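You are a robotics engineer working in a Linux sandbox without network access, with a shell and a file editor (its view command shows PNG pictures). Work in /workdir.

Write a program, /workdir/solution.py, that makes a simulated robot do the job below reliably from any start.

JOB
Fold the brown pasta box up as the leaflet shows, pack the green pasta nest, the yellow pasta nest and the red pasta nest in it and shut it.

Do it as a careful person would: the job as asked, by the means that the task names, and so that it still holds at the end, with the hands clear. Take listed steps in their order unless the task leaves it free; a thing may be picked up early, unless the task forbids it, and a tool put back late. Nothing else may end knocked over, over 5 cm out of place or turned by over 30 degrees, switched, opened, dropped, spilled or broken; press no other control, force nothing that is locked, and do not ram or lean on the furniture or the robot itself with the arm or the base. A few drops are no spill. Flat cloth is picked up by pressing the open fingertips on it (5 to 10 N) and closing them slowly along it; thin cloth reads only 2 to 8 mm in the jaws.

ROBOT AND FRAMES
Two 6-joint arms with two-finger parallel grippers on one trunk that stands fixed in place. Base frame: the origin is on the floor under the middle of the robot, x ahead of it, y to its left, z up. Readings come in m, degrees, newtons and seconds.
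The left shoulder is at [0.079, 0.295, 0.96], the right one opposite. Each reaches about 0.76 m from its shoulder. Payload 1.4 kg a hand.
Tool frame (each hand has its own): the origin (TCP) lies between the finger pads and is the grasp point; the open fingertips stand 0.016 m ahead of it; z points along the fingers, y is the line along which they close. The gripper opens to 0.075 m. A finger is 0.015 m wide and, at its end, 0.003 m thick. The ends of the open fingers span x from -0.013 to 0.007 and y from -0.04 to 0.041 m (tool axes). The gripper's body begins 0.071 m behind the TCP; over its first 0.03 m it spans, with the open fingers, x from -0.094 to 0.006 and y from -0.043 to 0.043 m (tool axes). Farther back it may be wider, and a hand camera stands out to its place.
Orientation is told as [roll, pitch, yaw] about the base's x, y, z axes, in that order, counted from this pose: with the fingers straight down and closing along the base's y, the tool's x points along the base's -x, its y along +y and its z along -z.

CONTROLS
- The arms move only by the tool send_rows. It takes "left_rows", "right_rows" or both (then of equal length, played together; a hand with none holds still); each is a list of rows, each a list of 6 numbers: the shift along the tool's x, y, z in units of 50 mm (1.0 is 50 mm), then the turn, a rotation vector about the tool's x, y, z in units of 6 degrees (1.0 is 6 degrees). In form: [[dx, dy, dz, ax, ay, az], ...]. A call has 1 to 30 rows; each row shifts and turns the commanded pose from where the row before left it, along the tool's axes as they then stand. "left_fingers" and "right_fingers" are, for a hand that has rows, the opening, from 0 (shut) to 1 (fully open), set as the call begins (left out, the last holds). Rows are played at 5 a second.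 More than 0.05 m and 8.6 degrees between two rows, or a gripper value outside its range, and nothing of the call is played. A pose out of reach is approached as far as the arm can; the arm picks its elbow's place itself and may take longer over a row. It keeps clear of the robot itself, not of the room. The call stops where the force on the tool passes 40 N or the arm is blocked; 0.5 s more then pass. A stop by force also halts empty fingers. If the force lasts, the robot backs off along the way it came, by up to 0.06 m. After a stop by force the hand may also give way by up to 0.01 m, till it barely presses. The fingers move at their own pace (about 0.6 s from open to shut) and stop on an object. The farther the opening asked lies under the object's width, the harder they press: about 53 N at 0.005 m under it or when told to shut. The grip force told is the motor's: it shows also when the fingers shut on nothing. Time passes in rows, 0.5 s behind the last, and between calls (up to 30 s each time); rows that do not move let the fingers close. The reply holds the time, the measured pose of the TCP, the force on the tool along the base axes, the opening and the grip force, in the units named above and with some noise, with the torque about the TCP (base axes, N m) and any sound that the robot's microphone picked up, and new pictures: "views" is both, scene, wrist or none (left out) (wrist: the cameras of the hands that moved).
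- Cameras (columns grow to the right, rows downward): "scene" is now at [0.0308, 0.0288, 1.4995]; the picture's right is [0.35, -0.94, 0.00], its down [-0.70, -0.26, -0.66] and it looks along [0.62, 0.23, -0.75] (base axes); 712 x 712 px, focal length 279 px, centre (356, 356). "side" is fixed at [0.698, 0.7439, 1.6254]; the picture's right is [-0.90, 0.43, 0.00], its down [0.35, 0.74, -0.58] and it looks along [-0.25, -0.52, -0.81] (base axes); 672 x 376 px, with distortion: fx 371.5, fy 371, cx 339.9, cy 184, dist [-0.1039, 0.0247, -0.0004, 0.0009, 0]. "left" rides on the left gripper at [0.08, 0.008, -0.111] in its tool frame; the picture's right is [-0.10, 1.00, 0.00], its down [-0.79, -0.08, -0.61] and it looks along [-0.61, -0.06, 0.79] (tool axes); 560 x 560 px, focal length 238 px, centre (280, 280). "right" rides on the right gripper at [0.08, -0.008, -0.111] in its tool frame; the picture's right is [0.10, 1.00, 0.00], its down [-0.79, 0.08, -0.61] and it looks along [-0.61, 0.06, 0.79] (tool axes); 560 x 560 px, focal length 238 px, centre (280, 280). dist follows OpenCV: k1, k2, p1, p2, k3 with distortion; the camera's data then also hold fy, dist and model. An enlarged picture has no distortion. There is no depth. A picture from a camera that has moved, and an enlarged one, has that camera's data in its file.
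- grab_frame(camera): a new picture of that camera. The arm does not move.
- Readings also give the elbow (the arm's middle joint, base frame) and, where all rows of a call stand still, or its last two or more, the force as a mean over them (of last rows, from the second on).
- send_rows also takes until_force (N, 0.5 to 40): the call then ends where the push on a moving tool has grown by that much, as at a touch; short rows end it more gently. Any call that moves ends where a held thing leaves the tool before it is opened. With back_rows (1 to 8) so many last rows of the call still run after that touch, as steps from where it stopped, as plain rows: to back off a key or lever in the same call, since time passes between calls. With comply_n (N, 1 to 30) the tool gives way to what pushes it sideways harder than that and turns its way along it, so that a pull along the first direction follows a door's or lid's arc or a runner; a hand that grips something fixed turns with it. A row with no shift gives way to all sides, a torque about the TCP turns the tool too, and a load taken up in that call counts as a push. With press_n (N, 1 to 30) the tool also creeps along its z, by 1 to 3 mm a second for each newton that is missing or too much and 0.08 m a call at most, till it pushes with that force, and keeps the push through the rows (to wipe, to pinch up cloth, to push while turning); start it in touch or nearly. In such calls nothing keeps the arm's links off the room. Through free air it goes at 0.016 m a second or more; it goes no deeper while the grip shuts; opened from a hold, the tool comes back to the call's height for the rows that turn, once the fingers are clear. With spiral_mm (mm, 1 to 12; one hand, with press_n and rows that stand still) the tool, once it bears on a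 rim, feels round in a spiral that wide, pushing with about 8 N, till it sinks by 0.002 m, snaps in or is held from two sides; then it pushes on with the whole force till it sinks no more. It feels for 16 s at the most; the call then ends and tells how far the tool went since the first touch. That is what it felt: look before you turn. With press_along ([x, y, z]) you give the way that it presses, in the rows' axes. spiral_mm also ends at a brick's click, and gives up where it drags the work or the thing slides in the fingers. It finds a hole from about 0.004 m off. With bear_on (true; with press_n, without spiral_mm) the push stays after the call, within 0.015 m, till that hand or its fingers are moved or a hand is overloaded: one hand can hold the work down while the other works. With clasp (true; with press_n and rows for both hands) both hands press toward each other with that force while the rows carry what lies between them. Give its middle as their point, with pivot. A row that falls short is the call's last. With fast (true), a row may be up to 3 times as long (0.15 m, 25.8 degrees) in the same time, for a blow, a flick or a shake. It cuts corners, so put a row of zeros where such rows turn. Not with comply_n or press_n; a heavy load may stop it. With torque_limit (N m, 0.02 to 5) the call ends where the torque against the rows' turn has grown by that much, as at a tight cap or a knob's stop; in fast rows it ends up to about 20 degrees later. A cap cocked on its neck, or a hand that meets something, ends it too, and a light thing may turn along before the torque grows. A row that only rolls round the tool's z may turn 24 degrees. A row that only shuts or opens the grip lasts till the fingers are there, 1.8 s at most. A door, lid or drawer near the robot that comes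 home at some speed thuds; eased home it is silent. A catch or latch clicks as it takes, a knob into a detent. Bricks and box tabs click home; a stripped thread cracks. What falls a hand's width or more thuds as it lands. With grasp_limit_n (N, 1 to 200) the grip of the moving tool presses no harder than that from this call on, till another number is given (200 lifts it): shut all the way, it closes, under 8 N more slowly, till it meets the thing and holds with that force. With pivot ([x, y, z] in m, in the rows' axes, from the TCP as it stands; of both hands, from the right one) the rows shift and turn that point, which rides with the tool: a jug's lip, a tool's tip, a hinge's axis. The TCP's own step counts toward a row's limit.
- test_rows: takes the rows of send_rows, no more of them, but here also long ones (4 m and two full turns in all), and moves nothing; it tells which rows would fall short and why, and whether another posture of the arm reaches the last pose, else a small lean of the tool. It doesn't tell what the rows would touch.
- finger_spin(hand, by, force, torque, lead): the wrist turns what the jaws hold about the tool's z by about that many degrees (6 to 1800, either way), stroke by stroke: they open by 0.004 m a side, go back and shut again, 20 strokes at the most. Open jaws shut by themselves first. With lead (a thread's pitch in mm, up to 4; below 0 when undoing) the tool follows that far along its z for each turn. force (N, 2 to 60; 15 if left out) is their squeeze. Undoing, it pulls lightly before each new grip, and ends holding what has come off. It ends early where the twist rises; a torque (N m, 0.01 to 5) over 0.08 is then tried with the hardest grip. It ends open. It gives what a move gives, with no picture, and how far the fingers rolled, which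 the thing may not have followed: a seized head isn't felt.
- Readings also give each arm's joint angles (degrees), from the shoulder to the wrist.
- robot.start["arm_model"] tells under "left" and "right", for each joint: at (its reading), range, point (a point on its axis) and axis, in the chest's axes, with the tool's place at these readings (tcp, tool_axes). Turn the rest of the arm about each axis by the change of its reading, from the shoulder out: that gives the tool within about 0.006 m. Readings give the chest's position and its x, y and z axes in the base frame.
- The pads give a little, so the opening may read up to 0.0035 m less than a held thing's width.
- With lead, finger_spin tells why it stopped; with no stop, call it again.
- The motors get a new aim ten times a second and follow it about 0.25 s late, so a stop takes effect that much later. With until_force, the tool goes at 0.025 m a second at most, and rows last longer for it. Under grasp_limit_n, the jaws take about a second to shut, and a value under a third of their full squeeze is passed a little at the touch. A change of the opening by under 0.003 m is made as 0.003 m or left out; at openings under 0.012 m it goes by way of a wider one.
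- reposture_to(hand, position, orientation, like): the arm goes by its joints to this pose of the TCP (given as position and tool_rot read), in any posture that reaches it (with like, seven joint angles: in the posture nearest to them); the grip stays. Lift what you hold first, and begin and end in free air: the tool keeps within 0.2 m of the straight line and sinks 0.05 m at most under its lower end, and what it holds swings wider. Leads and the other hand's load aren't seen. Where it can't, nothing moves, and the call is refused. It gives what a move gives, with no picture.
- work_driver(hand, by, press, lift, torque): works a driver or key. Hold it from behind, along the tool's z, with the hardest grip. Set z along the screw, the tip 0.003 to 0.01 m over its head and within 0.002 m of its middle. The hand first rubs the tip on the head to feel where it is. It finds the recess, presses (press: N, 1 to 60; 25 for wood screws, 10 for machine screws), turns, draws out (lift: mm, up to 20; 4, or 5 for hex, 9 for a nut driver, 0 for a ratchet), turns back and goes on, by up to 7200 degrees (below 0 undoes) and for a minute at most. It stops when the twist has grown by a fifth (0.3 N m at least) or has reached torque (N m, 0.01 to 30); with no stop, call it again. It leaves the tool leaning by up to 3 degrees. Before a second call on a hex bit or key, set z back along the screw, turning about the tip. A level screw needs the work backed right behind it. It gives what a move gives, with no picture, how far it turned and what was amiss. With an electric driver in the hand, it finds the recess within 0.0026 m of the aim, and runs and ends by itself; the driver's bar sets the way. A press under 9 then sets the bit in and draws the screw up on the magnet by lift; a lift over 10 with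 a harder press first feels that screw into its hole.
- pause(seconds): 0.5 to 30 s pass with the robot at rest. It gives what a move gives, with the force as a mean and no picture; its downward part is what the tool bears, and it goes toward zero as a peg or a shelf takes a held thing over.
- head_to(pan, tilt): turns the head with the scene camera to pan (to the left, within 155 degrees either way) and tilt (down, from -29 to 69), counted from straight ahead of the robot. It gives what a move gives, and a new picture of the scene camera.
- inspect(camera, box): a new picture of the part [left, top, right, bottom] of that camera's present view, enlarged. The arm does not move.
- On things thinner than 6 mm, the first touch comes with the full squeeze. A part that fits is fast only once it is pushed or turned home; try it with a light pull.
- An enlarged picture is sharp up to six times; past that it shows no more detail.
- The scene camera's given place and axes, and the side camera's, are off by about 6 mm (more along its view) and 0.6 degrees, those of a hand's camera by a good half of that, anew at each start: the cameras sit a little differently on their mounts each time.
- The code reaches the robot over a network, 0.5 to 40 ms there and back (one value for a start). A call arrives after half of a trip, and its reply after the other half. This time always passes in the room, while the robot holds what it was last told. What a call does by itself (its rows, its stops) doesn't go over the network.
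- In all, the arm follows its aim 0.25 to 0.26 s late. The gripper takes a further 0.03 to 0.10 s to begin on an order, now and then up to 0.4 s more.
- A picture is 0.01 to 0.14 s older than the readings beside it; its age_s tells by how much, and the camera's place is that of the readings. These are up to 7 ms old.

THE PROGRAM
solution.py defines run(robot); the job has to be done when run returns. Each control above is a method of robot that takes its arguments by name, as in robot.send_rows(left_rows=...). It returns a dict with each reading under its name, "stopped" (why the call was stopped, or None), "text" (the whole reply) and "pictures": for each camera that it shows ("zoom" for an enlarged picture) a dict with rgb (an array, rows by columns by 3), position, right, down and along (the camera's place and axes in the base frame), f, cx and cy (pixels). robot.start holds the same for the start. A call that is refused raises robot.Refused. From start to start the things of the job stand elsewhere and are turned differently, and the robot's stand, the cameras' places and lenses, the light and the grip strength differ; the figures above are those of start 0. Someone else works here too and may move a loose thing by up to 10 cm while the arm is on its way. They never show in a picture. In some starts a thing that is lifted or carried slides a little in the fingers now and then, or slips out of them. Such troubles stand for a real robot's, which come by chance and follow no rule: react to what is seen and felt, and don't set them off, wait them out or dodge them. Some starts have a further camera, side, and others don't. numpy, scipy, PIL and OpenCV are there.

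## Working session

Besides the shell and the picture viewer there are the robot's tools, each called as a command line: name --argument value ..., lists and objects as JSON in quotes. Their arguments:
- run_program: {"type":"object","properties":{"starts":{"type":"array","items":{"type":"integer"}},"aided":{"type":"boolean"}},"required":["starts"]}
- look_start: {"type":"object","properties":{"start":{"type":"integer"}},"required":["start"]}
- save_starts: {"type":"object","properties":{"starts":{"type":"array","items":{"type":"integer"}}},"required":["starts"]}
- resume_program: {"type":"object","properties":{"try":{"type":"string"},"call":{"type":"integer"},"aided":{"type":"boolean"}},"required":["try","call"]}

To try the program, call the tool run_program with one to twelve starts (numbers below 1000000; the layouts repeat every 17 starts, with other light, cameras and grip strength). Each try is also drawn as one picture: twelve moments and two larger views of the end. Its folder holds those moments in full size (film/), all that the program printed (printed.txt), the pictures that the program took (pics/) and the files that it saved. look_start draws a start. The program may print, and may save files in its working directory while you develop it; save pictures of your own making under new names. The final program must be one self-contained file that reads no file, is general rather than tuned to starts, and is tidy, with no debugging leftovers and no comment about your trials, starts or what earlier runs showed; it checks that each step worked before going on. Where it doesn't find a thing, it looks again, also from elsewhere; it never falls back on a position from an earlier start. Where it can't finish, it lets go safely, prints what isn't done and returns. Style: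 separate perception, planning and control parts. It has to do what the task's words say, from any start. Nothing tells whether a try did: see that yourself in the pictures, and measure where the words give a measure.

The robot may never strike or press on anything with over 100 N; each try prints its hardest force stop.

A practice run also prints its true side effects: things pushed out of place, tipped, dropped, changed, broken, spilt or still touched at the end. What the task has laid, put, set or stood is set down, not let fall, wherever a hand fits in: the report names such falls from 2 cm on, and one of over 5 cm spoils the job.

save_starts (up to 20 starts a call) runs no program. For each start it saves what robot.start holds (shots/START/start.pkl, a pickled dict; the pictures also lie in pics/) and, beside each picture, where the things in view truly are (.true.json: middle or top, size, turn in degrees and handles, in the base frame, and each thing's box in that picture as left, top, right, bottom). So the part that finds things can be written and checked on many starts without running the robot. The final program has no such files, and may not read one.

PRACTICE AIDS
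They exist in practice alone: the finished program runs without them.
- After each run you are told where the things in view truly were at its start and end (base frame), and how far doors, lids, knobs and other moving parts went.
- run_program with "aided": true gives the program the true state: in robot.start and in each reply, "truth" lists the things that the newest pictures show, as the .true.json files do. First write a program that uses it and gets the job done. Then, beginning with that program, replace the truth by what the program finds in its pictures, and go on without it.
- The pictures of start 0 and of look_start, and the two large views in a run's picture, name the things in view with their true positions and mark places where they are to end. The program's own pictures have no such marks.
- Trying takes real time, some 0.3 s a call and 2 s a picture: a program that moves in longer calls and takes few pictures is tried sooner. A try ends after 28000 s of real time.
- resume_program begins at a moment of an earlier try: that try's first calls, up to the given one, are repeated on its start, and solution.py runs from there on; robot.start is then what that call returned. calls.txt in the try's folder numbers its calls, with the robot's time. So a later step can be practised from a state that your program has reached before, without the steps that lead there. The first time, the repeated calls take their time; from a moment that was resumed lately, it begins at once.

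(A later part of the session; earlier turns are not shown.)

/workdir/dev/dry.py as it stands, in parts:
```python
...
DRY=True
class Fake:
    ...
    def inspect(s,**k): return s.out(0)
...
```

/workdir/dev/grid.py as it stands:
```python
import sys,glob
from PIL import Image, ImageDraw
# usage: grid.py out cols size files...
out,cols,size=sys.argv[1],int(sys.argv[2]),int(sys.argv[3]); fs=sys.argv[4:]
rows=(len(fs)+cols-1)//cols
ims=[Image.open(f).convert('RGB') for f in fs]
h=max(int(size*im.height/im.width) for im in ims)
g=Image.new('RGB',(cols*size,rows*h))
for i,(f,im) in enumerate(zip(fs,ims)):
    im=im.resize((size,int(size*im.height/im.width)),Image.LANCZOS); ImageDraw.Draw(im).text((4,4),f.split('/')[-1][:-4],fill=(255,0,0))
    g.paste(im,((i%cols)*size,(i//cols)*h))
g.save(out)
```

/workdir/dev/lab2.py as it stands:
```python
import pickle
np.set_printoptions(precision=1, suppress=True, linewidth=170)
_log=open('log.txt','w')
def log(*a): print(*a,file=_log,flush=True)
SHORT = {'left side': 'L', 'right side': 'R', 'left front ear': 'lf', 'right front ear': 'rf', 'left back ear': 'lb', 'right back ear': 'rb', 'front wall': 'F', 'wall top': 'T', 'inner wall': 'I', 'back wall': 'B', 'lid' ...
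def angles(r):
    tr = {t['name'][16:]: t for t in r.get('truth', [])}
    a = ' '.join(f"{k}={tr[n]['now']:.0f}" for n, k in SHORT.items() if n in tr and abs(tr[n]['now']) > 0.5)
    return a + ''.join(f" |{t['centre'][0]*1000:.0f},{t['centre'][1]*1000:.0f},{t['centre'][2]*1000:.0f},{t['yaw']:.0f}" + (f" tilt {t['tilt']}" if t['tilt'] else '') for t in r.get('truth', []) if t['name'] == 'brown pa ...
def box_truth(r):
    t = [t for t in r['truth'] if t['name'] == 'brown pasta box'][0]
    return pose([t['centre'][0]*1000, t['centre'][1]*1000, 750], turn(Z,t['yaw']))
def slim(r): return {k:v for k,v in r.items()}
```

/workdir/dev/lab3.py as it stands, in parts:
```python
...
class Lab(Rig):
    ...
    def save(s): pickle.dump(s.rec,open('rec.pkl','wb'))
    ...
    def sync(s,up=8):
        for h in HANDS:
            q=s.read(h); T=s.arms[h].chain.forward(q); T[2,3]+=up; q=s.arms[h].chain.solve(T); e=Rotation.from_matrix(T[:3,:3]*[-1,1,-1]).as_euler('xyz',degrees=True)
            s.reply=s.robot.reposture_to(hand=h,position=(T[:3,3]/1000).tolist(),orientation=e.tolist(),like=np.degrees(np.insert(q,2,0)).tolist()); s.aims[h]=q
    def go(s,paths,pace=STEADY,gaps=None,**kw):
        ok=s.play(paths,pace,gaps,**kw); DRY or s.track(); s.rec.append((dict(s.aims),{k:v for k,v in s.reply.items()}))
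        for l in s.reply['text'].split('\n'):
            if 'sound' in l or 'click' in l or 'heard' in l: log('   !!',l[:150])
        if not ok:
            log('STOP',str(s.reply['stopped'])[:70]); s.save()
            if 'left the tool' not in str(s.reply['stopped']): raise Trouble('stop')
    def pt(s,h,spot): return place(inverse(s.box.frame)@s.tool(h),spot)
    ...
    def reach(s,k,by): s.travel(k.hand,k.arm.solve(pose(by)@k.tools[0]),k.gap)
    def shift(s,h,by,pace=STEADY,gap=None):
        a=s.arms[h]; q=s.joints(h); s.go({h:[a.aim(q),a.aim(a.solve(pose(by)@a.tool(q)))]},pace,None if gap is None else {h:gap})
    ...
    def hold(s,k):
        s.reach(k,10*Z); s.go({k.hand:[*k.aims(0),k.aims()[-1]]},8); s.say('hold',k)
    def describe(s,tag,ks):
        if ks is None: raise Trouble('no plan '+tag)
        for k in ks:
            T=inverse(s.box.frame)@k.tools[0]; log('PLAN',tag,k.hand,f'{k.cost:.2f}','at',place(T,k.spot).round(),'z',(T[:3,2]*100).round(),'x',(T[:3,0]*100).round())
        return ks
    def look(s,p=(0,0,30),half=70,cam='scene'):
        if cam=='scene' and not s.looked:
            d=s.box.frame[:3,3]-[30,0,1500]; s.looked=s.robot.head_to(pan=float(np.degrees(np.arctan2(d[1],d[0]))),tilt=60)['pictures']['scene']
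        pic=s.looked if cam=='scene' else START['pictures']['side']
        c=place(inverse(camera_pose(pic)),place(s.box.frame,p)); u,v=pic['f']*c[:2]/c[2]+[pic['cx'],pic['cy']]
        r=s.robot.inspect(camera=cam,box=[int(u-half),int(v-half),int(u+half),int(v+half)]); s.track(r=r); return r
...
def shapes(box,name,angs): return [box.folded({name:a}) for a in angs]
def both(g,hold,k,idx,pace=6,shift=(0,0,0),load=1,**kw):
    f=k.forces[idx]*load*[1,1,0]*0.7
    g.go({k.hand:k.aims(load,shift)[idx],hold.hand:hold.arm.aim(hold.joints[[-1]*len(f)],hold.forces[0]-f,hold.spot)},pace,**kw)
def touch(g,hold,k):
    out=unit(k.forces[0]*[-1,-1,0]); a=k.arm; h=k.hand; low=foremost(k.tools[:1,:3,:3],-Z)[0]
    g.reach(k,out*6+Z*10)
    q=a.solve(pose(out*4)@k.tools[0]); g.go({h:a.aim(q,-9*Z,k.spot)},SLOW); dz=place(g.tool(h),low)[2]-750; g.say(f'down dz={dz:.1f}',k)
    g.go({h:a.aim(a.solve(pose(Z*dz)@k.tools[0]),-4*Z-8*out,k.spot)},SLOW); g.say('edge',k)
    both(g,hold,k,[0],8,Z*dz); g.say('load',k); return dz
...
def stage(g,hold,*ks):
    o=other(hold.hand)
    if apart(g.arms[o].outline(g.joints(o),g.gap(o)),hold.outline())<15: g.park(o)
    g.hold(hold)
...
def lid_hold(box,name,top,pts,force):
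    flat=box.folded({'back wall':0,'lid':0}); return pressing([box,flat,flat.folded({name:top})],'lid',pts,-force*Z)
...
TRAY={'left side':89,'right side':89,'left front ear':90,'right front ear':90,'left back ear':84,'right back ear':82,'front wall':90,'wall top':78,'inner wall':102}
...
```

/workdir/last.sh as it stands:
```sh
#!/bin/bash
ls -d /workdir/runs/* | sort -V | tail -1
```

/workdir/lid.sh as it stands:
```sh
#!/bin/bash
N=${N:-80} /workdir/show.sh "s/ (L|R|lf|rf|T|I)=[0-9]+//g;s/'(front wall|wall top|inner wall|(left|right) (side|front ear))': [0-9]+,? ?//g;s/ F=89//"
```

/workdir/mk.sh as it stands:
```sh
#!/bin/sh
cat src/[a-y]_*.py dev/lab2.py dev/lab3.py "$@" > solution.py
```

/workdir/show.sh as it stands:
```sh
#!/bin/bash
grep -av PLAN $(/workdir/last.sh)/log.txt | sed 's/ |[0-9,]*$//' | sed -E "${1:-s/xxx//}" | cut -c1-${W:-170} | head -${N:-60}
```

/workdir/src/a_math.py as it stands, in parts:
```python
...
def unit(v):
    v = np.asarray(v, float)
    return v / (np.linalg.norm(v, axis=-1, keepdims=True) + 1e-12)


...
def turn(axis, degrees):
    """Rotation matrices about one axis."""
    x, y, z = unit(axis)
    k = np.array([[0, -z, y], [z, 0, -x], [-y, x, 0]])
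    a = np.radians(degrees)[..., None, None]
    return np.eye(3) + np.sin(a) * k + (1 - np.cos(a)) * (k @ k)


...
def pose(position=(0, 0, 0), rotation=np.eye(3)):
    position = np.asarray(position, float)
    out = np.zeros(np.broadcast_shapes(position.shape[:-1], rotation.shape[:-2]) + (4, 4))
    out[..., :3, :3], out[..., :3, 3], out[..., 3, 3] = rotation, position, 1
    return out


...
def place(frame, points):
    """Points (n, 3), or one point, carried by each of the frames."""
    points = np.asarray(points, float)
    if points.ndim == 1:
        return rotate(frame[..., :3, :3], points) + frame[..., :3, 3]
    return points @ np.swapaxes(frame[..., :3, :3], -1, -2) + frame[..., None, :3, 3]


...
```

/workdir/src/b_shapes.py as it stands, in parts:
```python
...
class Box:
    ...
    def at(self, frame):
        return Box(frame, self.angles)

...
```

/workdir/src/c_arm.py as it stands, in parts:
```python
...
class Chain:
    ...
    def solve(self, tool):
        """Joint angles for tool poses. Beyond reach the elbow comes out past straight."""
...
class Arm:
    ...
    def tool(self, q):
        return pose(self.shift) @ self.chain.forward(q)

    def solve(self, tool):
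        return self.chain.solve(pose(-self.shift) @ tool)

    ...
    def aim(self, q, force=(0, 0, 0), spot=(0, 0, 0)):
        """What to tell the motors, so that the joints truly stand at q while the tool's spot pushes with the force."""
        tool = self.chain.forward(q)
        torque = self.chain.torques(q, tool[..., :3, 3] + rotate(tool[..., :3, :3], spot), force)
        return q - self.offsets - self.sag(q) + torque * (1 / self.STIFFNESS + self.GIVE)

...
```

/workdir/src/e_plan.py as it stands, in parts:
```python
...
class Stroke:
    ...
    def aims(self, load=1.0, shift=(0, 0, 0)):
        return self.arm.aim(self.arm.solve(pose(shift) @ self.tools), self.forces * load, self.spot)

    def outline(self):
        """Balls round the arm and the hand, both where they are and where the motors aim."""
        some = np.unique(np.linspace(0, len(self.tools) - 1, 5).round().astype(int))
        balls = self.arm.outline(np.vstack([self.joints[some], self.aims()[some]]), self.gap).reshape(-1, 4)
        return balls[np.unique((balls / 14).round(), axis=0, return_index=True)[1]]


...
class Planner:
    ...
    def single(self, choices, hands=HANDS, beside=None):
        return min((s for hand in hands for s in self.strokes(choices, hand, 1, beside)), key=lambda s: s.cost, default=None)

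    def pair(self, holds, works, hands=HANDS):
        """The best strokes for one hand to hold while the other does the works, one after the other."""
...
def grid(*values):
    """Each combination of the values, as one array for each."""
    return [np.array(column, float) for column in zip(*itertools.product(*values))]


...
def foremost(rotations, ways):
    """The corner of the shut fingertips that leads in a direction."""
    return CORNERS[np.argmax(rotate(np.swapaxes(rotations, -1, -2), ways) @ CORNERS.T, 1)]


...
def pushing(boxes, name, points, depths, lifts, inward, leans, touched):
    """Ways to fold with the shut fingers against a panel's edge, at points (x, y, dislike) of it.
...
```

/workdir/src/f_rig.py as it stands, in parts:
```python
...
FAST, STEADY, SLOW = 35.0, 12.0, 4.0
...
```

```bash
cd /workdir && grep -a "CREEP\|^load" $(./last.sh)/log.txt | sed -E 's/ (L|R|lf|rf|T|I|lb|rb|F)=[0-9]+ / /g;s/ (L|R|lf|rf|T|I|lb|rb)=[0-9]+//g' | cut -c1-140
```

```text
load l p=-0.3,313.5,-2.1 F=-1,-16,-5/-1 g=0 |504,18,752,45
CREEP 0 90 14 13.5/-0.6 13.6/-0.5 13.7/-0.6 13.8/-0.5 13.9/-0.5 13.9/-0.5 14.0/-0.4 [ -1.4 -16.6  -5.2]
load l p=0.4,311.4,-1.0 F=-1,-17,-9/-0 g=0 P=1 |504,19,752,45
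CREEP 8 90 14 11.8/-1.2 12.3/-1.1 12.3/-1.1 12.3/-1.1 12.4/-1.1 12.4/-1.1 12.5/-1.2 [ -1.5 -16.8  -1.8]
load l p=-0.3,313.3,0.6 F=-2,-15,-10/1 g=0 P=3 |504,19,752,45
CREEP -6 90 14 13.9/-3.0 14.0/-3.0 14.1/-2.9 14.2/-3.0 14.2/-2.8 14.3/-2.9 14.3/-2.8 [ -1.6 -16.1  -4.7]
load l p=0.7,310.6,-1.5 F=-1,-9,-7/-1 g=0 |504,19,752,45
CREEP 0 90 8 0.1/12.5 0.1/13.0 0.1/13.0 0.1/13.0 0.1/13.1 0.1/13.1 0.1/13.2 [-1.  -1.5 -2.7]
load l p=0.9,313.9,3.6 F=-3,-23,-16/0 g=0 P=6 |504,19,752,45
CREEP 0 90 20 18.2/-4.9 18.3/-4.9 18.4/-4.8 18.5/-4.8 18.6/-4.8 18.6/-4.7 18.6/-4.6 [ -3.  -23.2 -12.5]
load l p=17.9,264.4,6.7 F=-2,-3,-3/-1 g=0 P=4 |500,25,752,45
CREEP 0 20 14 4.3/10.7 4.3/10.7 4.3/10.9 4.3/10.9 4.3/11.0 4.3/11.0 4.3/11.1 [-1.5 -1.7 -2.4]
load l p=15.9,251.8,14.2 F=-1,-2,-5/0 g=0 P=4 |500,26,752,45
CREEP 0 60 14 4.1/8.5 4.1/8.7 4.1/8.9 4.1/8.9 4.1/8.9 4.1/9.0 4.1/9.0 [-1.3 -2.8 -6.1]
```

```bash
cd /workdir && cat > dev/e19.py <<'EOF'
def now(g,n): return [t['now'] for t in g.reply['truth'] if t['name'].endswith(n)][0] if not DRY else 0
def run(robot):
    g=Lab(robot,TRAY|{'left back ear':96,'right back ear':97}); g.box=g.box.at(pose((504,18,750),turn(Z,45))); g.sync()
    try:
        name='flap'; pts=[(0,308.5,0)]; box=g.box
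        H=lid_hold(box,name,100,[(x,y,abs(x)/150) for x in (-35,0,35) for y in (190,205)],20)
        A=np.array([0,0,5,10.]); held=None
        for lean,spin,rad in ((0,90,4),(0,90,6),(0,90,8),(8,90,6),(-8,90,6),(0,60,6),(0,20,6)):
            N=pushing(shapes(box,name,A),name,pts,[0]*4,[-6,1,2.5,4],[rad]*4,{lean:0},[name])
            _,_,tl,sp=grid([0],[0],range(-36,37,12),(-90,-60,-20,20,60,90)); N.dislike=np.where(np.abs(sp)==spin,np.abs(tl)/10,np.inf)
            if held is None: hold,k=g.describe('flap',g.pl.pair(H,[N])); g.stage(hold); held=hold
            else: k=g.describe('flap',[g.pl.single(N,[k.hand])])[0]
            out=unit(k.forces[0]*[-1,-1,0]); h=k.hand; a=k.arm
            g.reach(k,out*8+Z*10); low=foremost(k.tools[:1,:3,:3],-Z)[0]
            g.go({h:a.aim(a.solve(pose(out*6)@k.tools[0]),-6*Z,k.spot)},SLOW); dz=place(g.tool(h),low)[2]-750
            g.go({h:k.aims(1,Z*(dz+3))[0]},SLOW); p0=g.pt(h,k.spot); rec=[]
            for i in range(1,14):
                g.go({h:k.aims(1,Z*(dz+3+1.5*i))[0]},SLOW); p=g.pt(h,k.spot)-p0
                rec.append(f"{now(g,'lid flap'):.1f}/{p[2]:.1f}/{p[1]:.1f}")
                if p[1]<-5 or now(g,'lid flap')>11: break
            log('CREEP',lean,spin,rad,f'dz={dz:.1f}',p0,*rec)
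            g.go({h:a.aim(a.solve(pose(out*8+Z*10)@k.tools[0]))})
    except Trouble as e: log('TROUBLE',e)
    g.save()
EOF
./mk.sh dev/e19.py && python3 dev/dry.py rest; cat /tmp/log.txt | grep -a "PLAN\|TROUB" | cut -c1-140
```

```text
last: CREEP 0 20 6 dz=-4.0 [ 10. 292.4 0.3] 0.0/1.5/0.0 0.0/3.0/0.0 0.0/4.5/0.1 0.0/6.0/0.1 0.0/7.5/0.1
dry t 113.90000000000015
PLAN flap right 0.10 at [  0. 190.   3.] z [ 28.   8. -96.] x [-84.  51. -21.]
PLAN flap left 0.00 at [  0. 308.  -0.] z [   0.    0. -100.] x [-100.   -0.    0.]
PLAN flap left 0.00 at [  0. 308.  -0.] z [   0.    0. -100.] x [-100.   -0.    0.]
PLAN flap left 0.00 at [  0. 308.  -0.] z [   0.    0. -100.] x [-100.   -0.    0.]
PLAN flap left 0.00 at [  0. 308.  -0.] z [ -0. -14. -99.] x [-100.   -0.    0.]
PLAN flap left 0.00 at [  0. 308.  -0.] z [  0.  14. -99.] x [-100.   -0.   -0.]
PLAN flap left 0.00 at [  0. 308.  -0.] z [   0.    0. -100.] x [-87. -50.   0.]
PLAN flap left 2.06 at [  0. 308.   0.] z [-21.   0. -98.] x [-33. -94.   7.]
```

resume_program --try "runs/035_start9" --call 302 --aided true

```text
start 9: the program ran to its end; ended at 666 s after 60 calls; force stops 0; side effects: pasta box lid is still touched; picture: runs/040_start9/film.png
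truly, at the start (base frame, m): brown pasta box middle [0.392, 0.069, 0.751], turned 45.0 degrees; green pasta nest middle [0.655, -0.325, 0.771], turned 47.0 degrees; brown pasta box inside top [0.391, 0.07, 0.753], turned 45.0 degrees; yellow pasta nest middle [0.589, -0.264, 0.771], turned 97.0 degrees; red pasta nest middle [0.523, -0.202, 0.771], turned 147.0 degrees; brown pasta box left back ear middle [0.24, 0.058, 0.751], turned to 0.0 degrees (shut 90.0, open 0.0); brown pasta box left side middle [0.31, -0.013, 0.751], turned to 0.0 degrees (shut 90.0, open 0.0); brown pasta box back wall middle [0.321, 0.14, 0.751], turned to -0.0 degrees (shut 90.0, open 0.0); brown pasta box left lid wing middle [0.177, 0.135, 0.751], turned to 0.0 degrees (shut 90.0, open 0.0); brown pasta box lid middle [0.253, 0.208, 0.751], turned to 0.0 degrees (shut 90.0, open 0.0); brown pasta box left front ear middle [0.383, -0.085, 0.751], turned to -0.0 degrees (shut 90.0, open 0.0); brown pasta box front wall middle [0.464, -0.002, 0.751], turned to -0.0 degrees (shut 90.0, open 0.0); pasta board middle [0.589, -0.264, 0.754], turned 47.0 degrees; brown pasta box right back ear middle [0.403, 0.221, 0.751], turned to 0.0 degrees (shut 90.0, open 0.0); brown pasta box wall top middle [0.483, -0.022, 0.751], turned to -0.0 degrees (shut 90.0, open 0.0); brown pasta box lid flap middle [0.189, 0.272, 0.751], turned to 0.0 degrees (shut 90.0, open 0.0)
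truly, at the end (base frame, m): brown pasta box middle [0.504, 0.018, 0.752], turned 45.0 degrees; green pasta nest middle [0.655, -0.325, 0.771], turned 47.0 degrees; brown pasta box inside top [0.503, 0.02, 0.753], turned 45.0 degrees; yellow pasta nest middle [0.589, -0.264, 0.771], turned 97.0 degrees; red pasta nest middle [0.523, -0.202, 0.771], turned 147.0 degrees; brown pasta box lid middle [0.366, 0.158, 0.751], turned to 0.0 degrees (shut 90.0, open 0.0); brown pasta box lid flap middle [0.301, 0.222, 0.752], turned to 1.0 degrees (shut 90.0, open 0.0); brown pasta box back wall middle [0.433, 0.09, 0.751], turned to -0.0 degrees (shut 90.0, open 0.0); brown pasta box left lid wing middle [0.289, 0.085, 0.751], turned to 0.1 degrees (shut 90.0, open 0.0); brown pasta box right lid wing middle [0.438, 0.234, 0.751], turned to 0.1 degrees (shut 90.0, open 0.0); brown pasta box left back ear middle [0.408, 0.023, 0.776], turned to 96.0 degrees (shut 90.0, open 0.0); brown pasta box right back ear middle [0.501, 0.114, 0.776], turned to 96.8 degrees (shut 90.0, open 0.0); brown pasta box left side middle [0.439, -0.046, 0.776], turned to 89.4 degrees (shut 90.0, open 0.0); brown pasta box right side middle [0.569, 0.083, 0.776], turned to 89.4 degrees (shut 90.0, open 0.0); brown pasta box inner wall middle [0.553, -0.031, 0.776], turned to 87.4 degrees (shut 90.0, open 0.0); brown pasta box wall top middle [0.556, -0.034, 0.799], turned to 91.8 degrees (shut 90.0, open 0.0)
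truly, parts that move: brown pasta box left back ear turns from 90 (shut) to 0 (open) degrees: 0 at the start, 0 to 96 on the way, 96 at the end; brown pasta box left side turns from 90 (shut) to 0 (open) degrees: 0 at the start, 0 to 89.4 on the way, 89.4 at the end; brown pasta box back wall turns from 90 (shut) to 0 (open) degrees: -0 at the start, -0 to -0 on the way, -0 at the end; brown pasta box left lid wing turns from 90 (shut) to 0 (open) degrees: 0 at the start, 0 to 0.1 on the way, 0.1 at the end; brown pasta box lid turns from 90 (shut) to 0 (open) degrees: 0 at the start, 0 to 0 on the way, 0 at the end; brown pasta box left front ear turns from 90 (shut) to 0 (open) degrees: -0 at the start, -0 to -0 on the way, -0 at the end; brown pasta box front wall turns from 90 (shut) to 0 (open) degrees: -0 at the start, -0 to 89.4 on the way, 89.4 at the end; brown pasta box right back ear turns from 90 (shut) to 0 (open) degrees: 0 at the start, 0 to 96.8 on the way, 96.8 at the end
```

```bash
cd /workdir && grep -a "CREEP" $(./last.sh)/log.txt | cut -c1-240
```

```text
CREEP 0 90 4 dz=-1.2 [  3.  309.4  -0.4] 2.1/0.2/-0.1 3.5/1.1/-0.4 5.1/2.5/-0.5 7.5/4.4/-1.0 0.3/7.3/-11.7
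CREEP 0 90 6 dz=-1.0 [  2.8 310.3   0.1] 2.4/-0.3/-0.2 4.7/1.5/-0.7 6.9/2.9/-1.3 0.4/6.1/-17.8
CREEP 0 90 8 dz=-0.7 [  1.9 310.6   1.1] 4.4/-0.1/-0.0 6.1/1.2/-0.0 7.8/2.6/-0.4 0.3/7.2/-26.9
CREEP 8 90 6 dz=-1.7 [  4.6 309.4  -0.9] 0.9/-0.2/0.2 3.8/2.4/-0.2 1.1/6.0/-12.7
CREEP -8 90 6 dz=-1.7 [  3.3 311.1  -0.2] 3.9/-0.0/0.1 4.4/0.4/0.2 6.6/1.8/-0.3 9.4/3.7/-0.7 11.4/5.5/-1.2
CREEP 0 60 6 dz=-1.2 [  8.2 295.7   2.6] 0.0/2.3/-3.7 0.0/3.2/-3.8 0.0/4.8/-5.0
CREEP 0 20 6 dz=-1.4 [  4.7 310.5  -1.3] 0.8/0.2/-0.1 2.9/1.8/-0.4 1.0/5.1/-6.5
```

```bash
cd /workdir && cat > dev/e19.py <<'EOF'
def now(g,n): return [t['now'] for t in g.reply['truth'] if t['name'].endswith(n)][0] if not DRY else 0
def run(robot):
    g=Lab(robot,TRAY|{'left back ear':96,'right back ear':97}); g.box=g.box.at(pose((504,18,750),turn(Z,45))); g.sync(); g.look((0,130,0),90)
    try:
        name='right wing'; pts=[(126.3,210,0)]; box=g.box
        H=lid_hold(box,name,20,[(x,y,abs(x)/150) for x in (-35,0) for y in (160,195)],24)
        A=np.array([0,0,5,10.]); held=None; first=True
        for lean,tilt,spin,rad in ((0,0,90,10),(-7,0,90,10),(-14,0,90,10),(-21,0,90,10),(7,0,90,10),(-7,12,90,10),(-7,0,60,10),(-7,0,90,6)):
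            N=pushing(shapes(box,name,A),name,pts,[0]*4,[-8,1,2.5,4],[rad]*4,{lean:0},[name,'lid'])
            _,_,tl,sp=grid([0],[0],range(-36,37,12),(-90,-60,-20,20,60,90)); N.dislike=np.where(np.abs(sp)==spin,np.abs(np.abs(tl)-tilt)/3,np.inf)
            if held is None: hold,k=g.describe('flap',g.pl.pair(H,[N],['left'])); g.stage(hold); held=hold
            else: k=g.describe('flap',[g.pl.single(N,[k.hand],hold.outline())])[0]
            out=unit(k.forces[0]*[-1,-1,0]); h=k.hand; a=k.arm
            g.reach(k,out*8+Z*10); low=foremost(k.tools[:1,:3,:3],-Z)[0]
            g.go({h:a.aim(a.solve(pose(out*6)@k.tools[0]),-6*Z,k.spot)},SLOW); dz=place(g.tool(h),low)[2]-750
            g.go({h:k.aims(1,Z*dz)[0]},SLOW); p0=g.pt(h,k.spot); rec=[f"{now(g,'right lid wing'):.1f}"]
            for i in range(1,14):
                g.go({h:k.aims(1,Z*(dz+4+2*i))[0]},SLOW); p=g.pt(h,k.spot)-p0
                rec.append(f"{now(g,'right lid wing'):.1f}/{p[2]:.1f}")
                if first and i in (1,3,5): robot.inspect(camera=h,box=[225,235,315,325]); g.look((0,130,0),90)
                if p[0]<-5 or now(g,'right lid wing')>12: break
            first=False
            log('CREEP',lean,tilt,spin,rad,f'dz={dz:.1f}',p0,*rec)
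            g.go({h:a.aim(a.solve(pose(out*8+Z*10)@k.tools[0]))})
    except Trouble as e: log('TROUBLE',e)
    g.save()
EOF
./mk.sh dev/e19.py && python3 dev/dry.py rest; cat /tmp/log.txt | grep -a "PLAN\|TROUB" | cut -c1-140
```

```text
last: CREEP -14 0 90 10 dz=-6.3 [ 87.8 218.8 -20.3] 0.0 0.0/6.0 0.0/8.0 0.0/10.0 0.0/12.0 0.0/14.0 0.0/16.
dry t 63.00000000000006
PLAN flap right 0.11 at [  0. 195.   3.] z [ 28.  -8. -96.] x [ 47. -86.  21.]
PLAN flap left 0.00 at [126. 210.  -0.] z [   0.    0. -100.] x [ -0. 100.   0.]
PLAN flap left 0.03 at [126. 210.  -0.] z [ 12.   0. -99.] x [ -0. 100.  -0.]
PLAN flap left 0.33 at [126. 210.   0.] z [ 24.   0. -97.] x [ -0. 100.  -0.]Traceback (most recent call last):
  File "/workdir/dev/dry.py", line 24, in <module>
    try: run(f)
         ~~~^^^
  File "solution.py", line 1023, in run
  File "solution.py", line 844, in describe
AttributeError: 'NoneType' object has no attribute 'tools'
```

```bash
cd /workdir && sed -i 's/(-21,0,90,10),//' dev/e19.py && ./mk.sh dev/e19.py && python3 dev/dry.py rest; cat /tmp/log.txt | grep -a "PLAN\|TROUB" | cut -c1-140 | tail -4
```

```text
last: CREEP -7 0 90 6 dz=-5.8 [101.2 214.8 -15.8] 0.0 0.0/6.0 0.0/8.0 0.0/10.0 0.0/12.0 0.0/14.0 0.0/16.0
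dry t 126.60000000000021
PLAN flap left 0.21 at [126. 210.   0.] z [-12.  -0. -99.] x [ -0. 100.   0.]
PLAN flap left 0.00 at [126. 210.   0.] z [ 12.  21. -97.] x [-3. 98. 21.]
PLAN flap left 0.36 at [126. 210.  -0.] z [ 12.   0. -99.] x [-50.  87.  -6.]
PLAN flap left 0.00 at [126. 210.  -0.] z [ 12.   0. -99.] x [ -0. 100.  -0.]
```

resume_program --try "runs/035_start9" --call 302 --aided true

```text
start 9: the program ran to its end; ended at 695 s after 89 calls; force stops 0; side effects: pasta box lid is still touched; picture: runs/041_start9/film.png
truly, at the start (base frame, m): brown pasta box middle [0.392, 0.069, 0.751], turned 45.0 degrees; green pasta nest middle [0.655, -0.325, 0.771], turned 47.0 degrees; brown pasta box inside top [0.391, 0.07, 0.753], turned 45.0 degrees; yellow pasta nest middle [0.589, -0.264, 0.771], turned 97.0 degrees; red pasta nest middle [0.523, -0.202, 0.771], turned 147.0 degrees; brown pasta box left back ear middle [0.24, 0.058, 0.751], turned to 0.0 degrees (shut 90.0, open 0.0); brown pasta box left side middle [0.31, -0.013, 0.751], turned to 0.0 degrees (shut 90.0, open 0.0); brown pasta box back wall middle [0.321, 0.14, 0.751], turned to -0.0 degrees (shut 90.0, open 0.0); brown pasta box left lid wing middle [0.177, 0.135, 0.751], turned to 0.0 degrees (shut 90.0, open 0.0); brown pasta box lid middle [0.253, 0.208, 0.751], turned to 0.0 degrees (shut 90.0, open 0.0); brown pasta box left front ear middle [0.383, -0.085, 0.751], turned to -0.0 degrees (shut 90.0, open 0.0); brown pasta box front wall middle [0.464, -0.002, 0.751], turned to -0.0 degrees (shut 90.0, open 0.0); pasta board middle [0.589, -0.264, 0.754], turned 47.0 degrees; brown pasta box right back ear middle [0.403, 0.221, 0.751], turned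 to 0.0 degrees (shut 90.0, open 0.0); brown pasta box wall top middle [0.483, -0.022, 0.751], turned to -0.0 degrees (shut 90.0, open 0.0); brown pasta box lid flap middle [0.189, 0.272, 0.751], turned to 0.0 degrees (shut 90.0, open 0.0)
truly, at the end (base frame, m): brown pasta box middle [0.504, 0.018, 0.752], turned 45.0 degrees; green pasta nest middle [0.655, -0.325, 0.771], turned 47.0 degrees; brown pasta box inside top [0.503, 0.02, 0.753], turned 45.0 degrees; yellow pasta nest middle [0.589, -0.264, 0.771], turned 97.0 degrees; red pasta nest middle [0.523, -0.202, 0.771], turned 147.0 degrees; brown pasta box lid middle [0.366, 0.157, 0.751], turned to 0.0 degrees (shut 90.0, open 0.0); brown pasta box right lid wing middle [0.438, 0.234, 0.752], turned to 0.5 degrees (shut 90.0, open 0.0); brown pasta box back wall middle [0.433, 0.09, 0.751], turned to -0.0 degrees (shut 90.0, open 0.0); brown pasta box lid flap middle [0.301, 0.222, 0.751], turned to 0.0 degrees (shut 90.0, open 0.0); brown pasta box left lid wing middle [0.289, 0.085, 0.752], turned to 0.1 degrees (shut 90.0, open 0.0); brown pasta box left back ear middle [0.408, 0.022, 0.776], turned to 96.0 degrees (shut 90.0, open 0.0); brown pasta box right back ear middle [0.501, 0.114, 0.776], turned to 96.8 degrees (shut 90.0, open 0.0); box leaflet middle [0.505, 0.453, 0.883], turned -38.0 degrees; brown pasta box right side middle [0.569, 0.083, 0.776], turned to 89.4 degrees (shut 90.0, open 0.0); brown pasta box left side middle [0.439, -0.046, 0.776], turned to 89.4 degrees (shut 90.0, open 0.0); brown pasta box inner wall middle [0.553, -0.031, 0.776], turned to 87.4 degrees (shut 90.0, open 0.0)
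truly, parts that move: brown pasta box left back ear turns from 90 (shut) to 0 (open) degrees: 0 at the start, 0 to 96 on the way, 96 at the end; brown pasta box left side turns from 90 (shut) to 0 (open) degrees: 0 at the start, 0 to 89.4 on the way, 89.4 at the end; brown pasta box back wall turns from 90 (shut) to 0 (open) degrees: -0 at the start, -0 to -0 on the way, -0 at the end; brown pasta box left lid wing turns from 90 (shut) to 0 (open) degrees: 0 at the start, 0 to 0.1 on the way, 0.1 at the end; brown pasta box lid turns from 90 (shut) to 0 (open) degrees: 0 at the start, 0 to 0 on the way, 0 at the end; brown pasta box left front ear turns from 90 (shut) to 0 (open) degrees: -0 at the start, -0 to -0 on the way, -0 at the end; brown pasta box front wall turns from 90 (shut) to 0 (open) degrees: -0 at the start, -0 to 89.4 on the way, 89.4 at the end; brown pasta box right back ear turns from 90 (shut) to 0 (open) degrees: 0 at the start, 0 to 96.8 on the way, 96.8 at the end
```

```bash
cd /workdir && grep -a "CREEP\|STOP\|TROUB" $(./last.sh)/log.txt | cut -c1-240; ls $(./last.sh)/pics | grep png | tail -12
```

```text
CREEP 0 0 90 10 dz=-2.6 [132.9 208.8  -1.6] 0.0 0.0/-0.4 0.0/-0.5 0.0/-0.6 1.5/0.2 3.5/1.5 5.9/3.3 8.6/5.6 0.3/9.7
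CREEP -7 0 90 10 dz=-2.1 [130.3 209.8  -1.4] 0.3 0.3/-0.6 0.6/-0.5 2.9/1.6 4.9/2.6 7.4/4.6 8.7/4.9 11.3/6.7 14.7/8.8
CREEP -14 0 90 10 dz=-2.3 [129.3 209.2  -1.1] 0.0 0.0/-0.6 0.2/-0.7 2.9/1.1 4.5/2.2 7.7/4.1 10.6/6.4 12.7/7.7
CREEP 7 0 90 10 dz=-2.0 [135.4 209.   -1.8] 0.4 0.4/0.2
CREEP -7 12 90 10 dz=-1.4 [131.8 206.9  -0.9] 2.0 2.0/-0.5 2.0/-0.5 2.0/-0.7 2.8/-0.3 5.6/1.4 8.2/3.2 10.3/4.8 12.6/6.4
CREEP -7 0 60 10 dz=-1.9 [132.3 209.4  -1.5] 0.8 0.8/-0.2 0.8/-0.7 0.9/-0.8 3.3/0.8 4.7/1.8 6.4/3.3 8.4/4.9 0.7/10.1
CREEP -7 0 90 6 dz=-2.5 [129.5 209.9  -1.8] 0.7 0.7/-0.1 0.7/-0.5 1.5/-0.1 3.8/1.8 6.1/3.1 8.8/5.0 11.1/6.6 13.4/7.8
361_zoom.png
364_scene.png
365_zoom.png
373_zoom.png
374_zoom.png
377_zoom.png
378_zoom.png
381_zoom.png
382_zoom.png
```

```bash
cd /workdir && R=$(./last.sh) && python3 dev/grid.py /tmp/g.png 3 400 $R/pics/373_zoom.png $R/pics/377_zoom.png $R/pics/381_zoom.png
```

```text
(no output)
```

View /tmp/g.png

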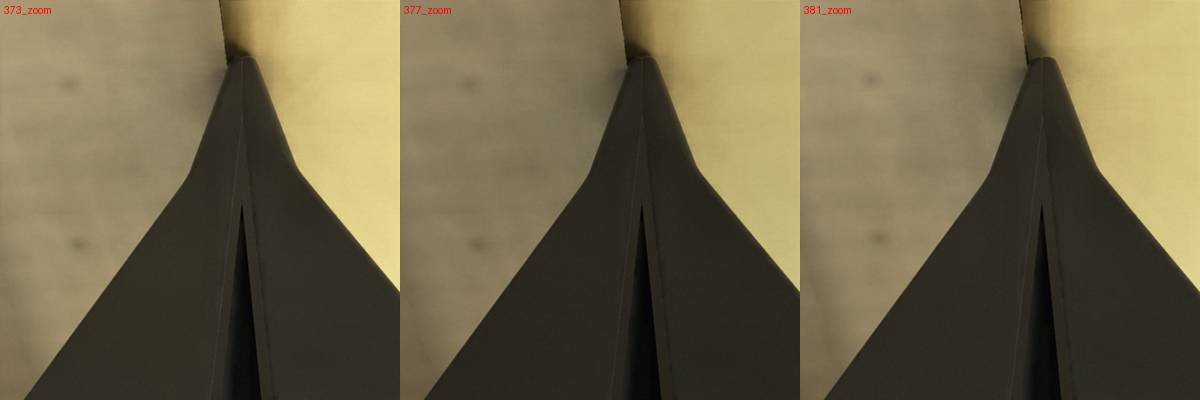

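```bash
cd /workdir
cat > dev/e19.py <<'EOF'
def now(g,n): return [t['now'] for t in g.reply['truth'] if t['name'].endswith(n)][0] if not DRY else 0
def run(robot):
    g=Lab(robot,TRAY|{'left back ear':96,'right back ear':97}); g.box=g.box.at(pose((504,18,750),turn(Z,45))); g.sync(); g.look((0,130,0),90)
    try:
        for name,tn,pt,lean,rad,top in (('right wing','right lid wing',(126.3,210,0),-8,14,9.5),('left wing','left lid wing',(-126.3,210,0),-14,14,9.5),('flap','lid flap',(0,308.5,0),-10,10,5)):
            box=g.box; A=np.r_[0,np.arange(0,44,4.)]
            H=lid_hold(box,name,20,[(x,y,0) for x in (-50,-25,0,25,50) for y in (160,195)],24)
            N=pushing(shapes(box,name,A),name,[pt],[0]*len(A),np.r_[-7,np.interp(A[1:],[0,20],[1,top])],[rad]*len(A),{lean:0},[name,'lid'])
            hold,k=g.describe(name,g.pl.pair(H,[N])); g.stage(hold); out=unit(k.forces[0]*[-1,-1,0]); dz=touch(g,hold,k); rec=[]; p0=g.pt(k.hand,k.spot)
            for i in range(1,len(A)):
                both(g,hold,k,[i],5,Z*dz); rec.append(f"{now(g,tn):.1f}/{(g.pt(k.hand,k.spot)-p0)[2]:.1f}")
                if i>3 and now(g,tn)<A[i]/2-2 and not DRY: break
            both(g,hold,k,[i],12,Z*dz+out*10,0); g.shift(k.hand,40*Z); g.shift(hold.hand,12*Z)
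            log('CREEP',name,lean,rad,*rec,'rest',now(g,tn))
    except Trouble as e: log('TROUBLE',e)
    g.save()
EOF
./mk.sh dev/e19.py && python3 dev/dry.py rest; cat /tmp/log.txt | grep -a "PLAN\|TROUB" | cut -c1-140
```

```text
last: CREEP flap -10 10 0.0/3.8 0.0/6.8 0.0/9.7 0.0/12.7 0.0/15.6 0.0/18.5 0.0/20.8 0.0/23.0 0.0/25.1 0.0/
dry t 87.70000000000003
PLAN right wing right 0.01 at [-50. 195.   3.] z [   8.    2. -100.] x [ 26. -97.  -0.]
PLAN right wing left 0.00 at [126. 210.  -0.] z [ 14.   0. -99.] x [ -0. 100.  -0.]
PLAN left wing left 0.10 at [ 50. 195.   3.] z [-21. -21. -96.] x [-71.  71.  -0.]
PLAN left wing right 0.04 at [-126.  210.    0.] z [-24.  -0. -97.] x [  0. 100.  -0.]
PLAN flap right 0.10 at [-25. 160.   3.] z [ 21.  21. -96.] x [-71.  71.  -0.]
PLAN flap left 0.00 at [  0. 308.  -0.] z [  0.  17. -98.] x [-100.   -0.   -0.]
```

resume_program --try "runs/035_start9" --call 302 --aided true

```text
start 9: the program ran to its end; ended at 671 s after 46 calls; force stops 0; side effects: none; picture: runs/042_start9/film.png
truly, at the start (base frame, m): brown pasta box middle [0.392, 0.069, 0.751], turned 45.0 degrees; green pasta nest middle [0.655, -0.325, 0.771], turned 47.0 degrees; brown pasta box inside top [0.391, 0.07, 0.753], turned 45.0 degrees; yellow pasta nest middle [0.589, -0.264, 0.771], turned 97.0 degrees; red pasta nest middle [0.523, -0.202, 0.771], turned 147.0 degrees; brown pasta box left back ear middle [0.24, 0.058, 0.751], turned to 0.0 degrees (shut 90.0, open 0.0); brown pasta box left side middle [0.31, -0.013, 0.751], turned to 0.0 degrees (shut 90.0, open 0.0); brown pasta box back wall middle [0.321, 0.14, 0.751], turned to -0.0 degrees (shut 90.0, open 0.0); brown pasta box left lid wing middle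 [0.177, 0.135, 0.751], turned to 0.0 degrees (shut 90.0, open 0.0); brown pasta box lid middle [0.253, 0.208, 0.751], turned to 0.0 degrees (shut 90.0, open 0.0); brown pasta box left front ear middle [0.383, -0.085, 0.751], turned to -0.0 degrees (shut 90.0, open 0.0); brown pasta box front wall middle [0.464, -0.002, 0.751], turned to -0.0 degrees (shut 90.0, open 0.0); pasta board middle [0.589, -0.264, 0.754], turned 47.0 degrees; brown pasta box right back ear middle [0.403, 0.221, 0.751], turned to 0.0 degrees (shut 90.0, open 0.0); brown pasta box wall top middle [0.483, -0.022, 0.751], turned to -0.0 degrees (shut 90.0, open 0.0); brown pasta box lid flap middle [0.189, 0.272, 0.751], turned to 0.0 degrees (shut 90.0, open 0.0)
truly, at the end (base frame, m): brown pasta box middle [0.504, 0.018, 0.752], turned 45.0 degrees; green pasta nest middle [0.655, -0.325, 0.771], turned 47.0 degrees; brown pasta box inside top [0.503, 0.02, 0.753], turned 45.0 degrees; yellow pasta nest middle [0.589, -0.264, 0.771], turned 97.0 degrees; red pasta nest middle [0.523, -0.202, 0.771], turned 147.0 degrees; brown pasta box lid middle [0.365, 0.157, 0.751], turned to 0.0 degrees (shut 90.0, open 0.0); brown pasta box back wall middle [0.433, 0.09, 0.752], turned to -0.1 degrees (shut 90.0, open 0.0); brown pasta box lid flap middle [0.301, 0.222, 0.752], turned to 2.7 degrees (shut 90.0, open 0.0); brown pasta box left back ear middle [0.408, 0.022, 0.776], turned to 96.0 degrees (shut 90.0, open 0.0); brown pasta box left lid wing middle [0.289, 0.085, 0.753], turned to 5.1 degrees (shut 90.0, open 0.0); brown pasta box right back ear middle [0.5, 0.114, 0.776], turned to 96.8 degrees (shut 90.0, open 0.0); brown pasta box right lid wing middle [0.438, 0.234, 0.752], turned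 to 0.1 degrees (shut 90.0, open 0.0); brown pasta box left side middle [0.439, -0.046, 0.776], turned to 89.4 degrees (shut 90.0, open 0.0); brown pasta box right side middle [0.569, 0.083, 0.776], turned to 89.4 degrees (shut 90.0, open 0.0); brown pasta box inner wall middle [0.553, -0.031, 0.776], turned to 87.4 degrees (shut 90.0, open 0.0); brown pasta box wall top middle [0.556, -0.034, 0.799], turned to 91.8 degrees (shut 90.0, open 0.0)
truly, parts that move: brown pasta box left back ear turns from 90 (shut) to 0 (open) degrees: 0 at the start, 0 to 96 on the way, 96 at the end; brown pasta box left side turns from 90 (shut) to 0 (open) degrees: 0 at the start, 0 to 89.4 on the way, 89.4 at the end; brown pasta box back wall turns from 90 (shut) to 0 (open) degrees: -0 at the start, -0.1 to -0 on the way, -0.1 at the end; brown pasta box left lid wing turns from 90 (shut) to 0 (open) degrees: 0 at the start, 0 to 19.4 on the way, 5.1 at the end; brown pasta box lid turns from 90 (shut) to 0 (open) degrees: 0 at the start, 0 to 0.1 on the way, 0 at the end; brown pasta box left front ear turns from 90 (shut) to 0 (open) degrees: -0 at the start, -0 to -0 on the way, -0 at the end; brown pasta box front wall turns from 90 (shut) to 0 (open) degrees: -0 at the start, -0 to 89.4 on the way, 89.4 at the end; brown pasta box right back ear turns from 90 (shut) to 0 (open) degrees: 0 at the start, 0 to 96.8 on the way, 96.8 at the end
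```

```bash
cd /workdir && grep -a "CREEP\|STOP\|TROUB" $(./last.sh)/log.txt | cut -c1-240
```

```text
CREEP right wing -8 14 -0.0/-0.2 0.0/0.1 0.0/1.2 0.0/3.9 rest 0.0
CREEP left wing -14 14 6.0/3.8 9.7/6.4 14.0/9.4 19.4/12.3 5.1/15.7 rest 5.1
CREEP flap -10 10 2.0/1.1 6.1/4.2 10.1/6.4 13.6/9.1 2.7/13.0 rest 2.7
```

```bash
cd /workdir && ./lid.sh | sed -E 's/ (lb|rb)=9[5-7]//g;s/ g=0//' | cut -c1-110; grep -a -A12 "^hold" runs/022_start9/log.txt | cut -c1-100 | head -40
```

```text
hold r p=-55.7,194.6,-0.5 F=-1,1,-23/28
down dz=0.6 l p=127.7,209.9,0.6 F=1,1,-11/12
edge l p=125.1,208.8,1.3 F=-8,1,-6/4
load l p=123.4,209.0,1.2 F=-14,1,-9/13
CREEP right wing -8 14 -0.0/-0.2 0.0/0.1 0.0/1.2 0.0/3.9 rest 0.0
hold l p=50.2,197.0,0.6 F=-0,1,-23/28
down dz=-4.2 r p=-129.6,206.9,-4.2 F=0,0,-6/7
edge r p=-131.1,207.1,-4.2 F=9,1,-5/2
load r p=-133.6,206.3,-3.5 F=16,1,-8/3
CREEP left wing -14 14 6.0/3.8 9.7/6.4 14.0/9.4 19.4/12.3 5.1/15.7 rest 5.1
hold r p=-28.7,159.2,-2.2 F=-0,-0,-23/27 lw=5
down dz=-2.3 l p=2.5,310.1,-2.3 F=-0,0,-5/6 lw=5
edge l p=1.2,311.8,-1.4 F=-1,-9,-6/-2 lw=5
load l p=0.6,312.9,-1.6 F=-1,-11,-8/4 lw=5
CREEP flap -10 10 2.0/1.1 6.1/4.2 10.1/6.4 13.6/9.1 2.7/13.0 rest 2.7
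hold l p=20.0,50.6,-0.4 F=-0,2,-21/27 g=0  |392,69,751,45
down dz=-3.1 r p=-147.8,3.3,-3.2 F=1,-1,-6/5 g=0  |392,69,751,45
edge r p=-140.6,1.9,-2.9 F=9,-1,-5/2 g=0  |392,69,751,45
load r p=-144.8,1.1,-3.3 F=18,-1,-6/-2 g=0  |392,69,751,45
lift r p=-145.5,1.0,-1.0 F=18,-2,-3/-2 g=0 L=4 |392,69,751,45
lift r p=-143.2,0.7,7.4 F=20,-2,-3/-4 g=0 L=13 |392,69,751,45
lift r p=-137.7,0.0,22.7 F=20,-2,-4/0 g=0 L=33 |393,69,751,45
off r p=-142.1,-1.3,20.0 F=-0,0,0/-0 g=0 L=12 |393,69,751,45
ready r p=-141.9,0.3,-2.0 F=0,-0,1/2 g=0 L=12 |393,69,751,45
fold r p=-139.9,-0.7,-1.9 F=11,2,-4/0 g=0 L=12 |393,69,751,45
fold r p=-108.2,0.8,34.5 F=10,1,-3/-2 g=0 L=71 |393,69,751,45
fold r p=-77.8,-2.3,45.2 F=1,1,-3/1 g=0 L=42 |393,68,751,45
fold r p=-55.7,-3.4,23.8 F=1,0,-2/1 g=0 L=42 |393,68,751,45
--
hold r p=-22.6,44.3,-3.6 F=-2,2,-21/27 g=0 L=42 |393,68,751,45
down dz=-1.8 l p=145.5,-0.3,-1.8 F=-1,1,-7/10 g=0 L=42 |393,68,751,45
edge l p=140.6,-0.8,-1.8 F=-9,0,-5/6 g=0 L=42 |393,68,751,45
load l p=142.6,-0.7,-1.2 F=-18,1,-5/10 g=0 L=42 |393,68,751,45
lift l p=142.4,-1.4,-2.1 F=-18,0,1/2 g=0 L=42 |393,68,751,45
lift l p=141.4,-1.9,2.8 F=-19,0,5/-2 g=0 L=42 R=6 |393,68,751,45
lift l p=136.8,-3.0,18.9 F=-21,0,1/1 g=0 L=42 R=25 |393,68,751,45
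off l p=142.3,1.2,21.7 F=0,0,-0/1 g=0 L=42 R=6 |393,68,751,45
ready l p=145.2,-0.3,1.7 F=0,0,-2/2 g=0 L=42 R=6 |393,68,751,45
fold l p=140.7,2.3,-1.5 F=-10,-0,0/1 g=0 L=42 R=7 |393,68,751,45
fold l p=128.5,1.9,26.5 F=-12,0,1/1 g=0 L=42 R=44 |393,68,751,45
fold l p=101.9,2.8,41.0 F=-7,-1,-1/6 g=0 L=42 R=81 |393,68,751,45
fold l p=67.7,1.4,24.6 F=-5,-1,-4/4 g=0 L=42 R=135 rf=-1 rb=-1 |393,68,751,45
```

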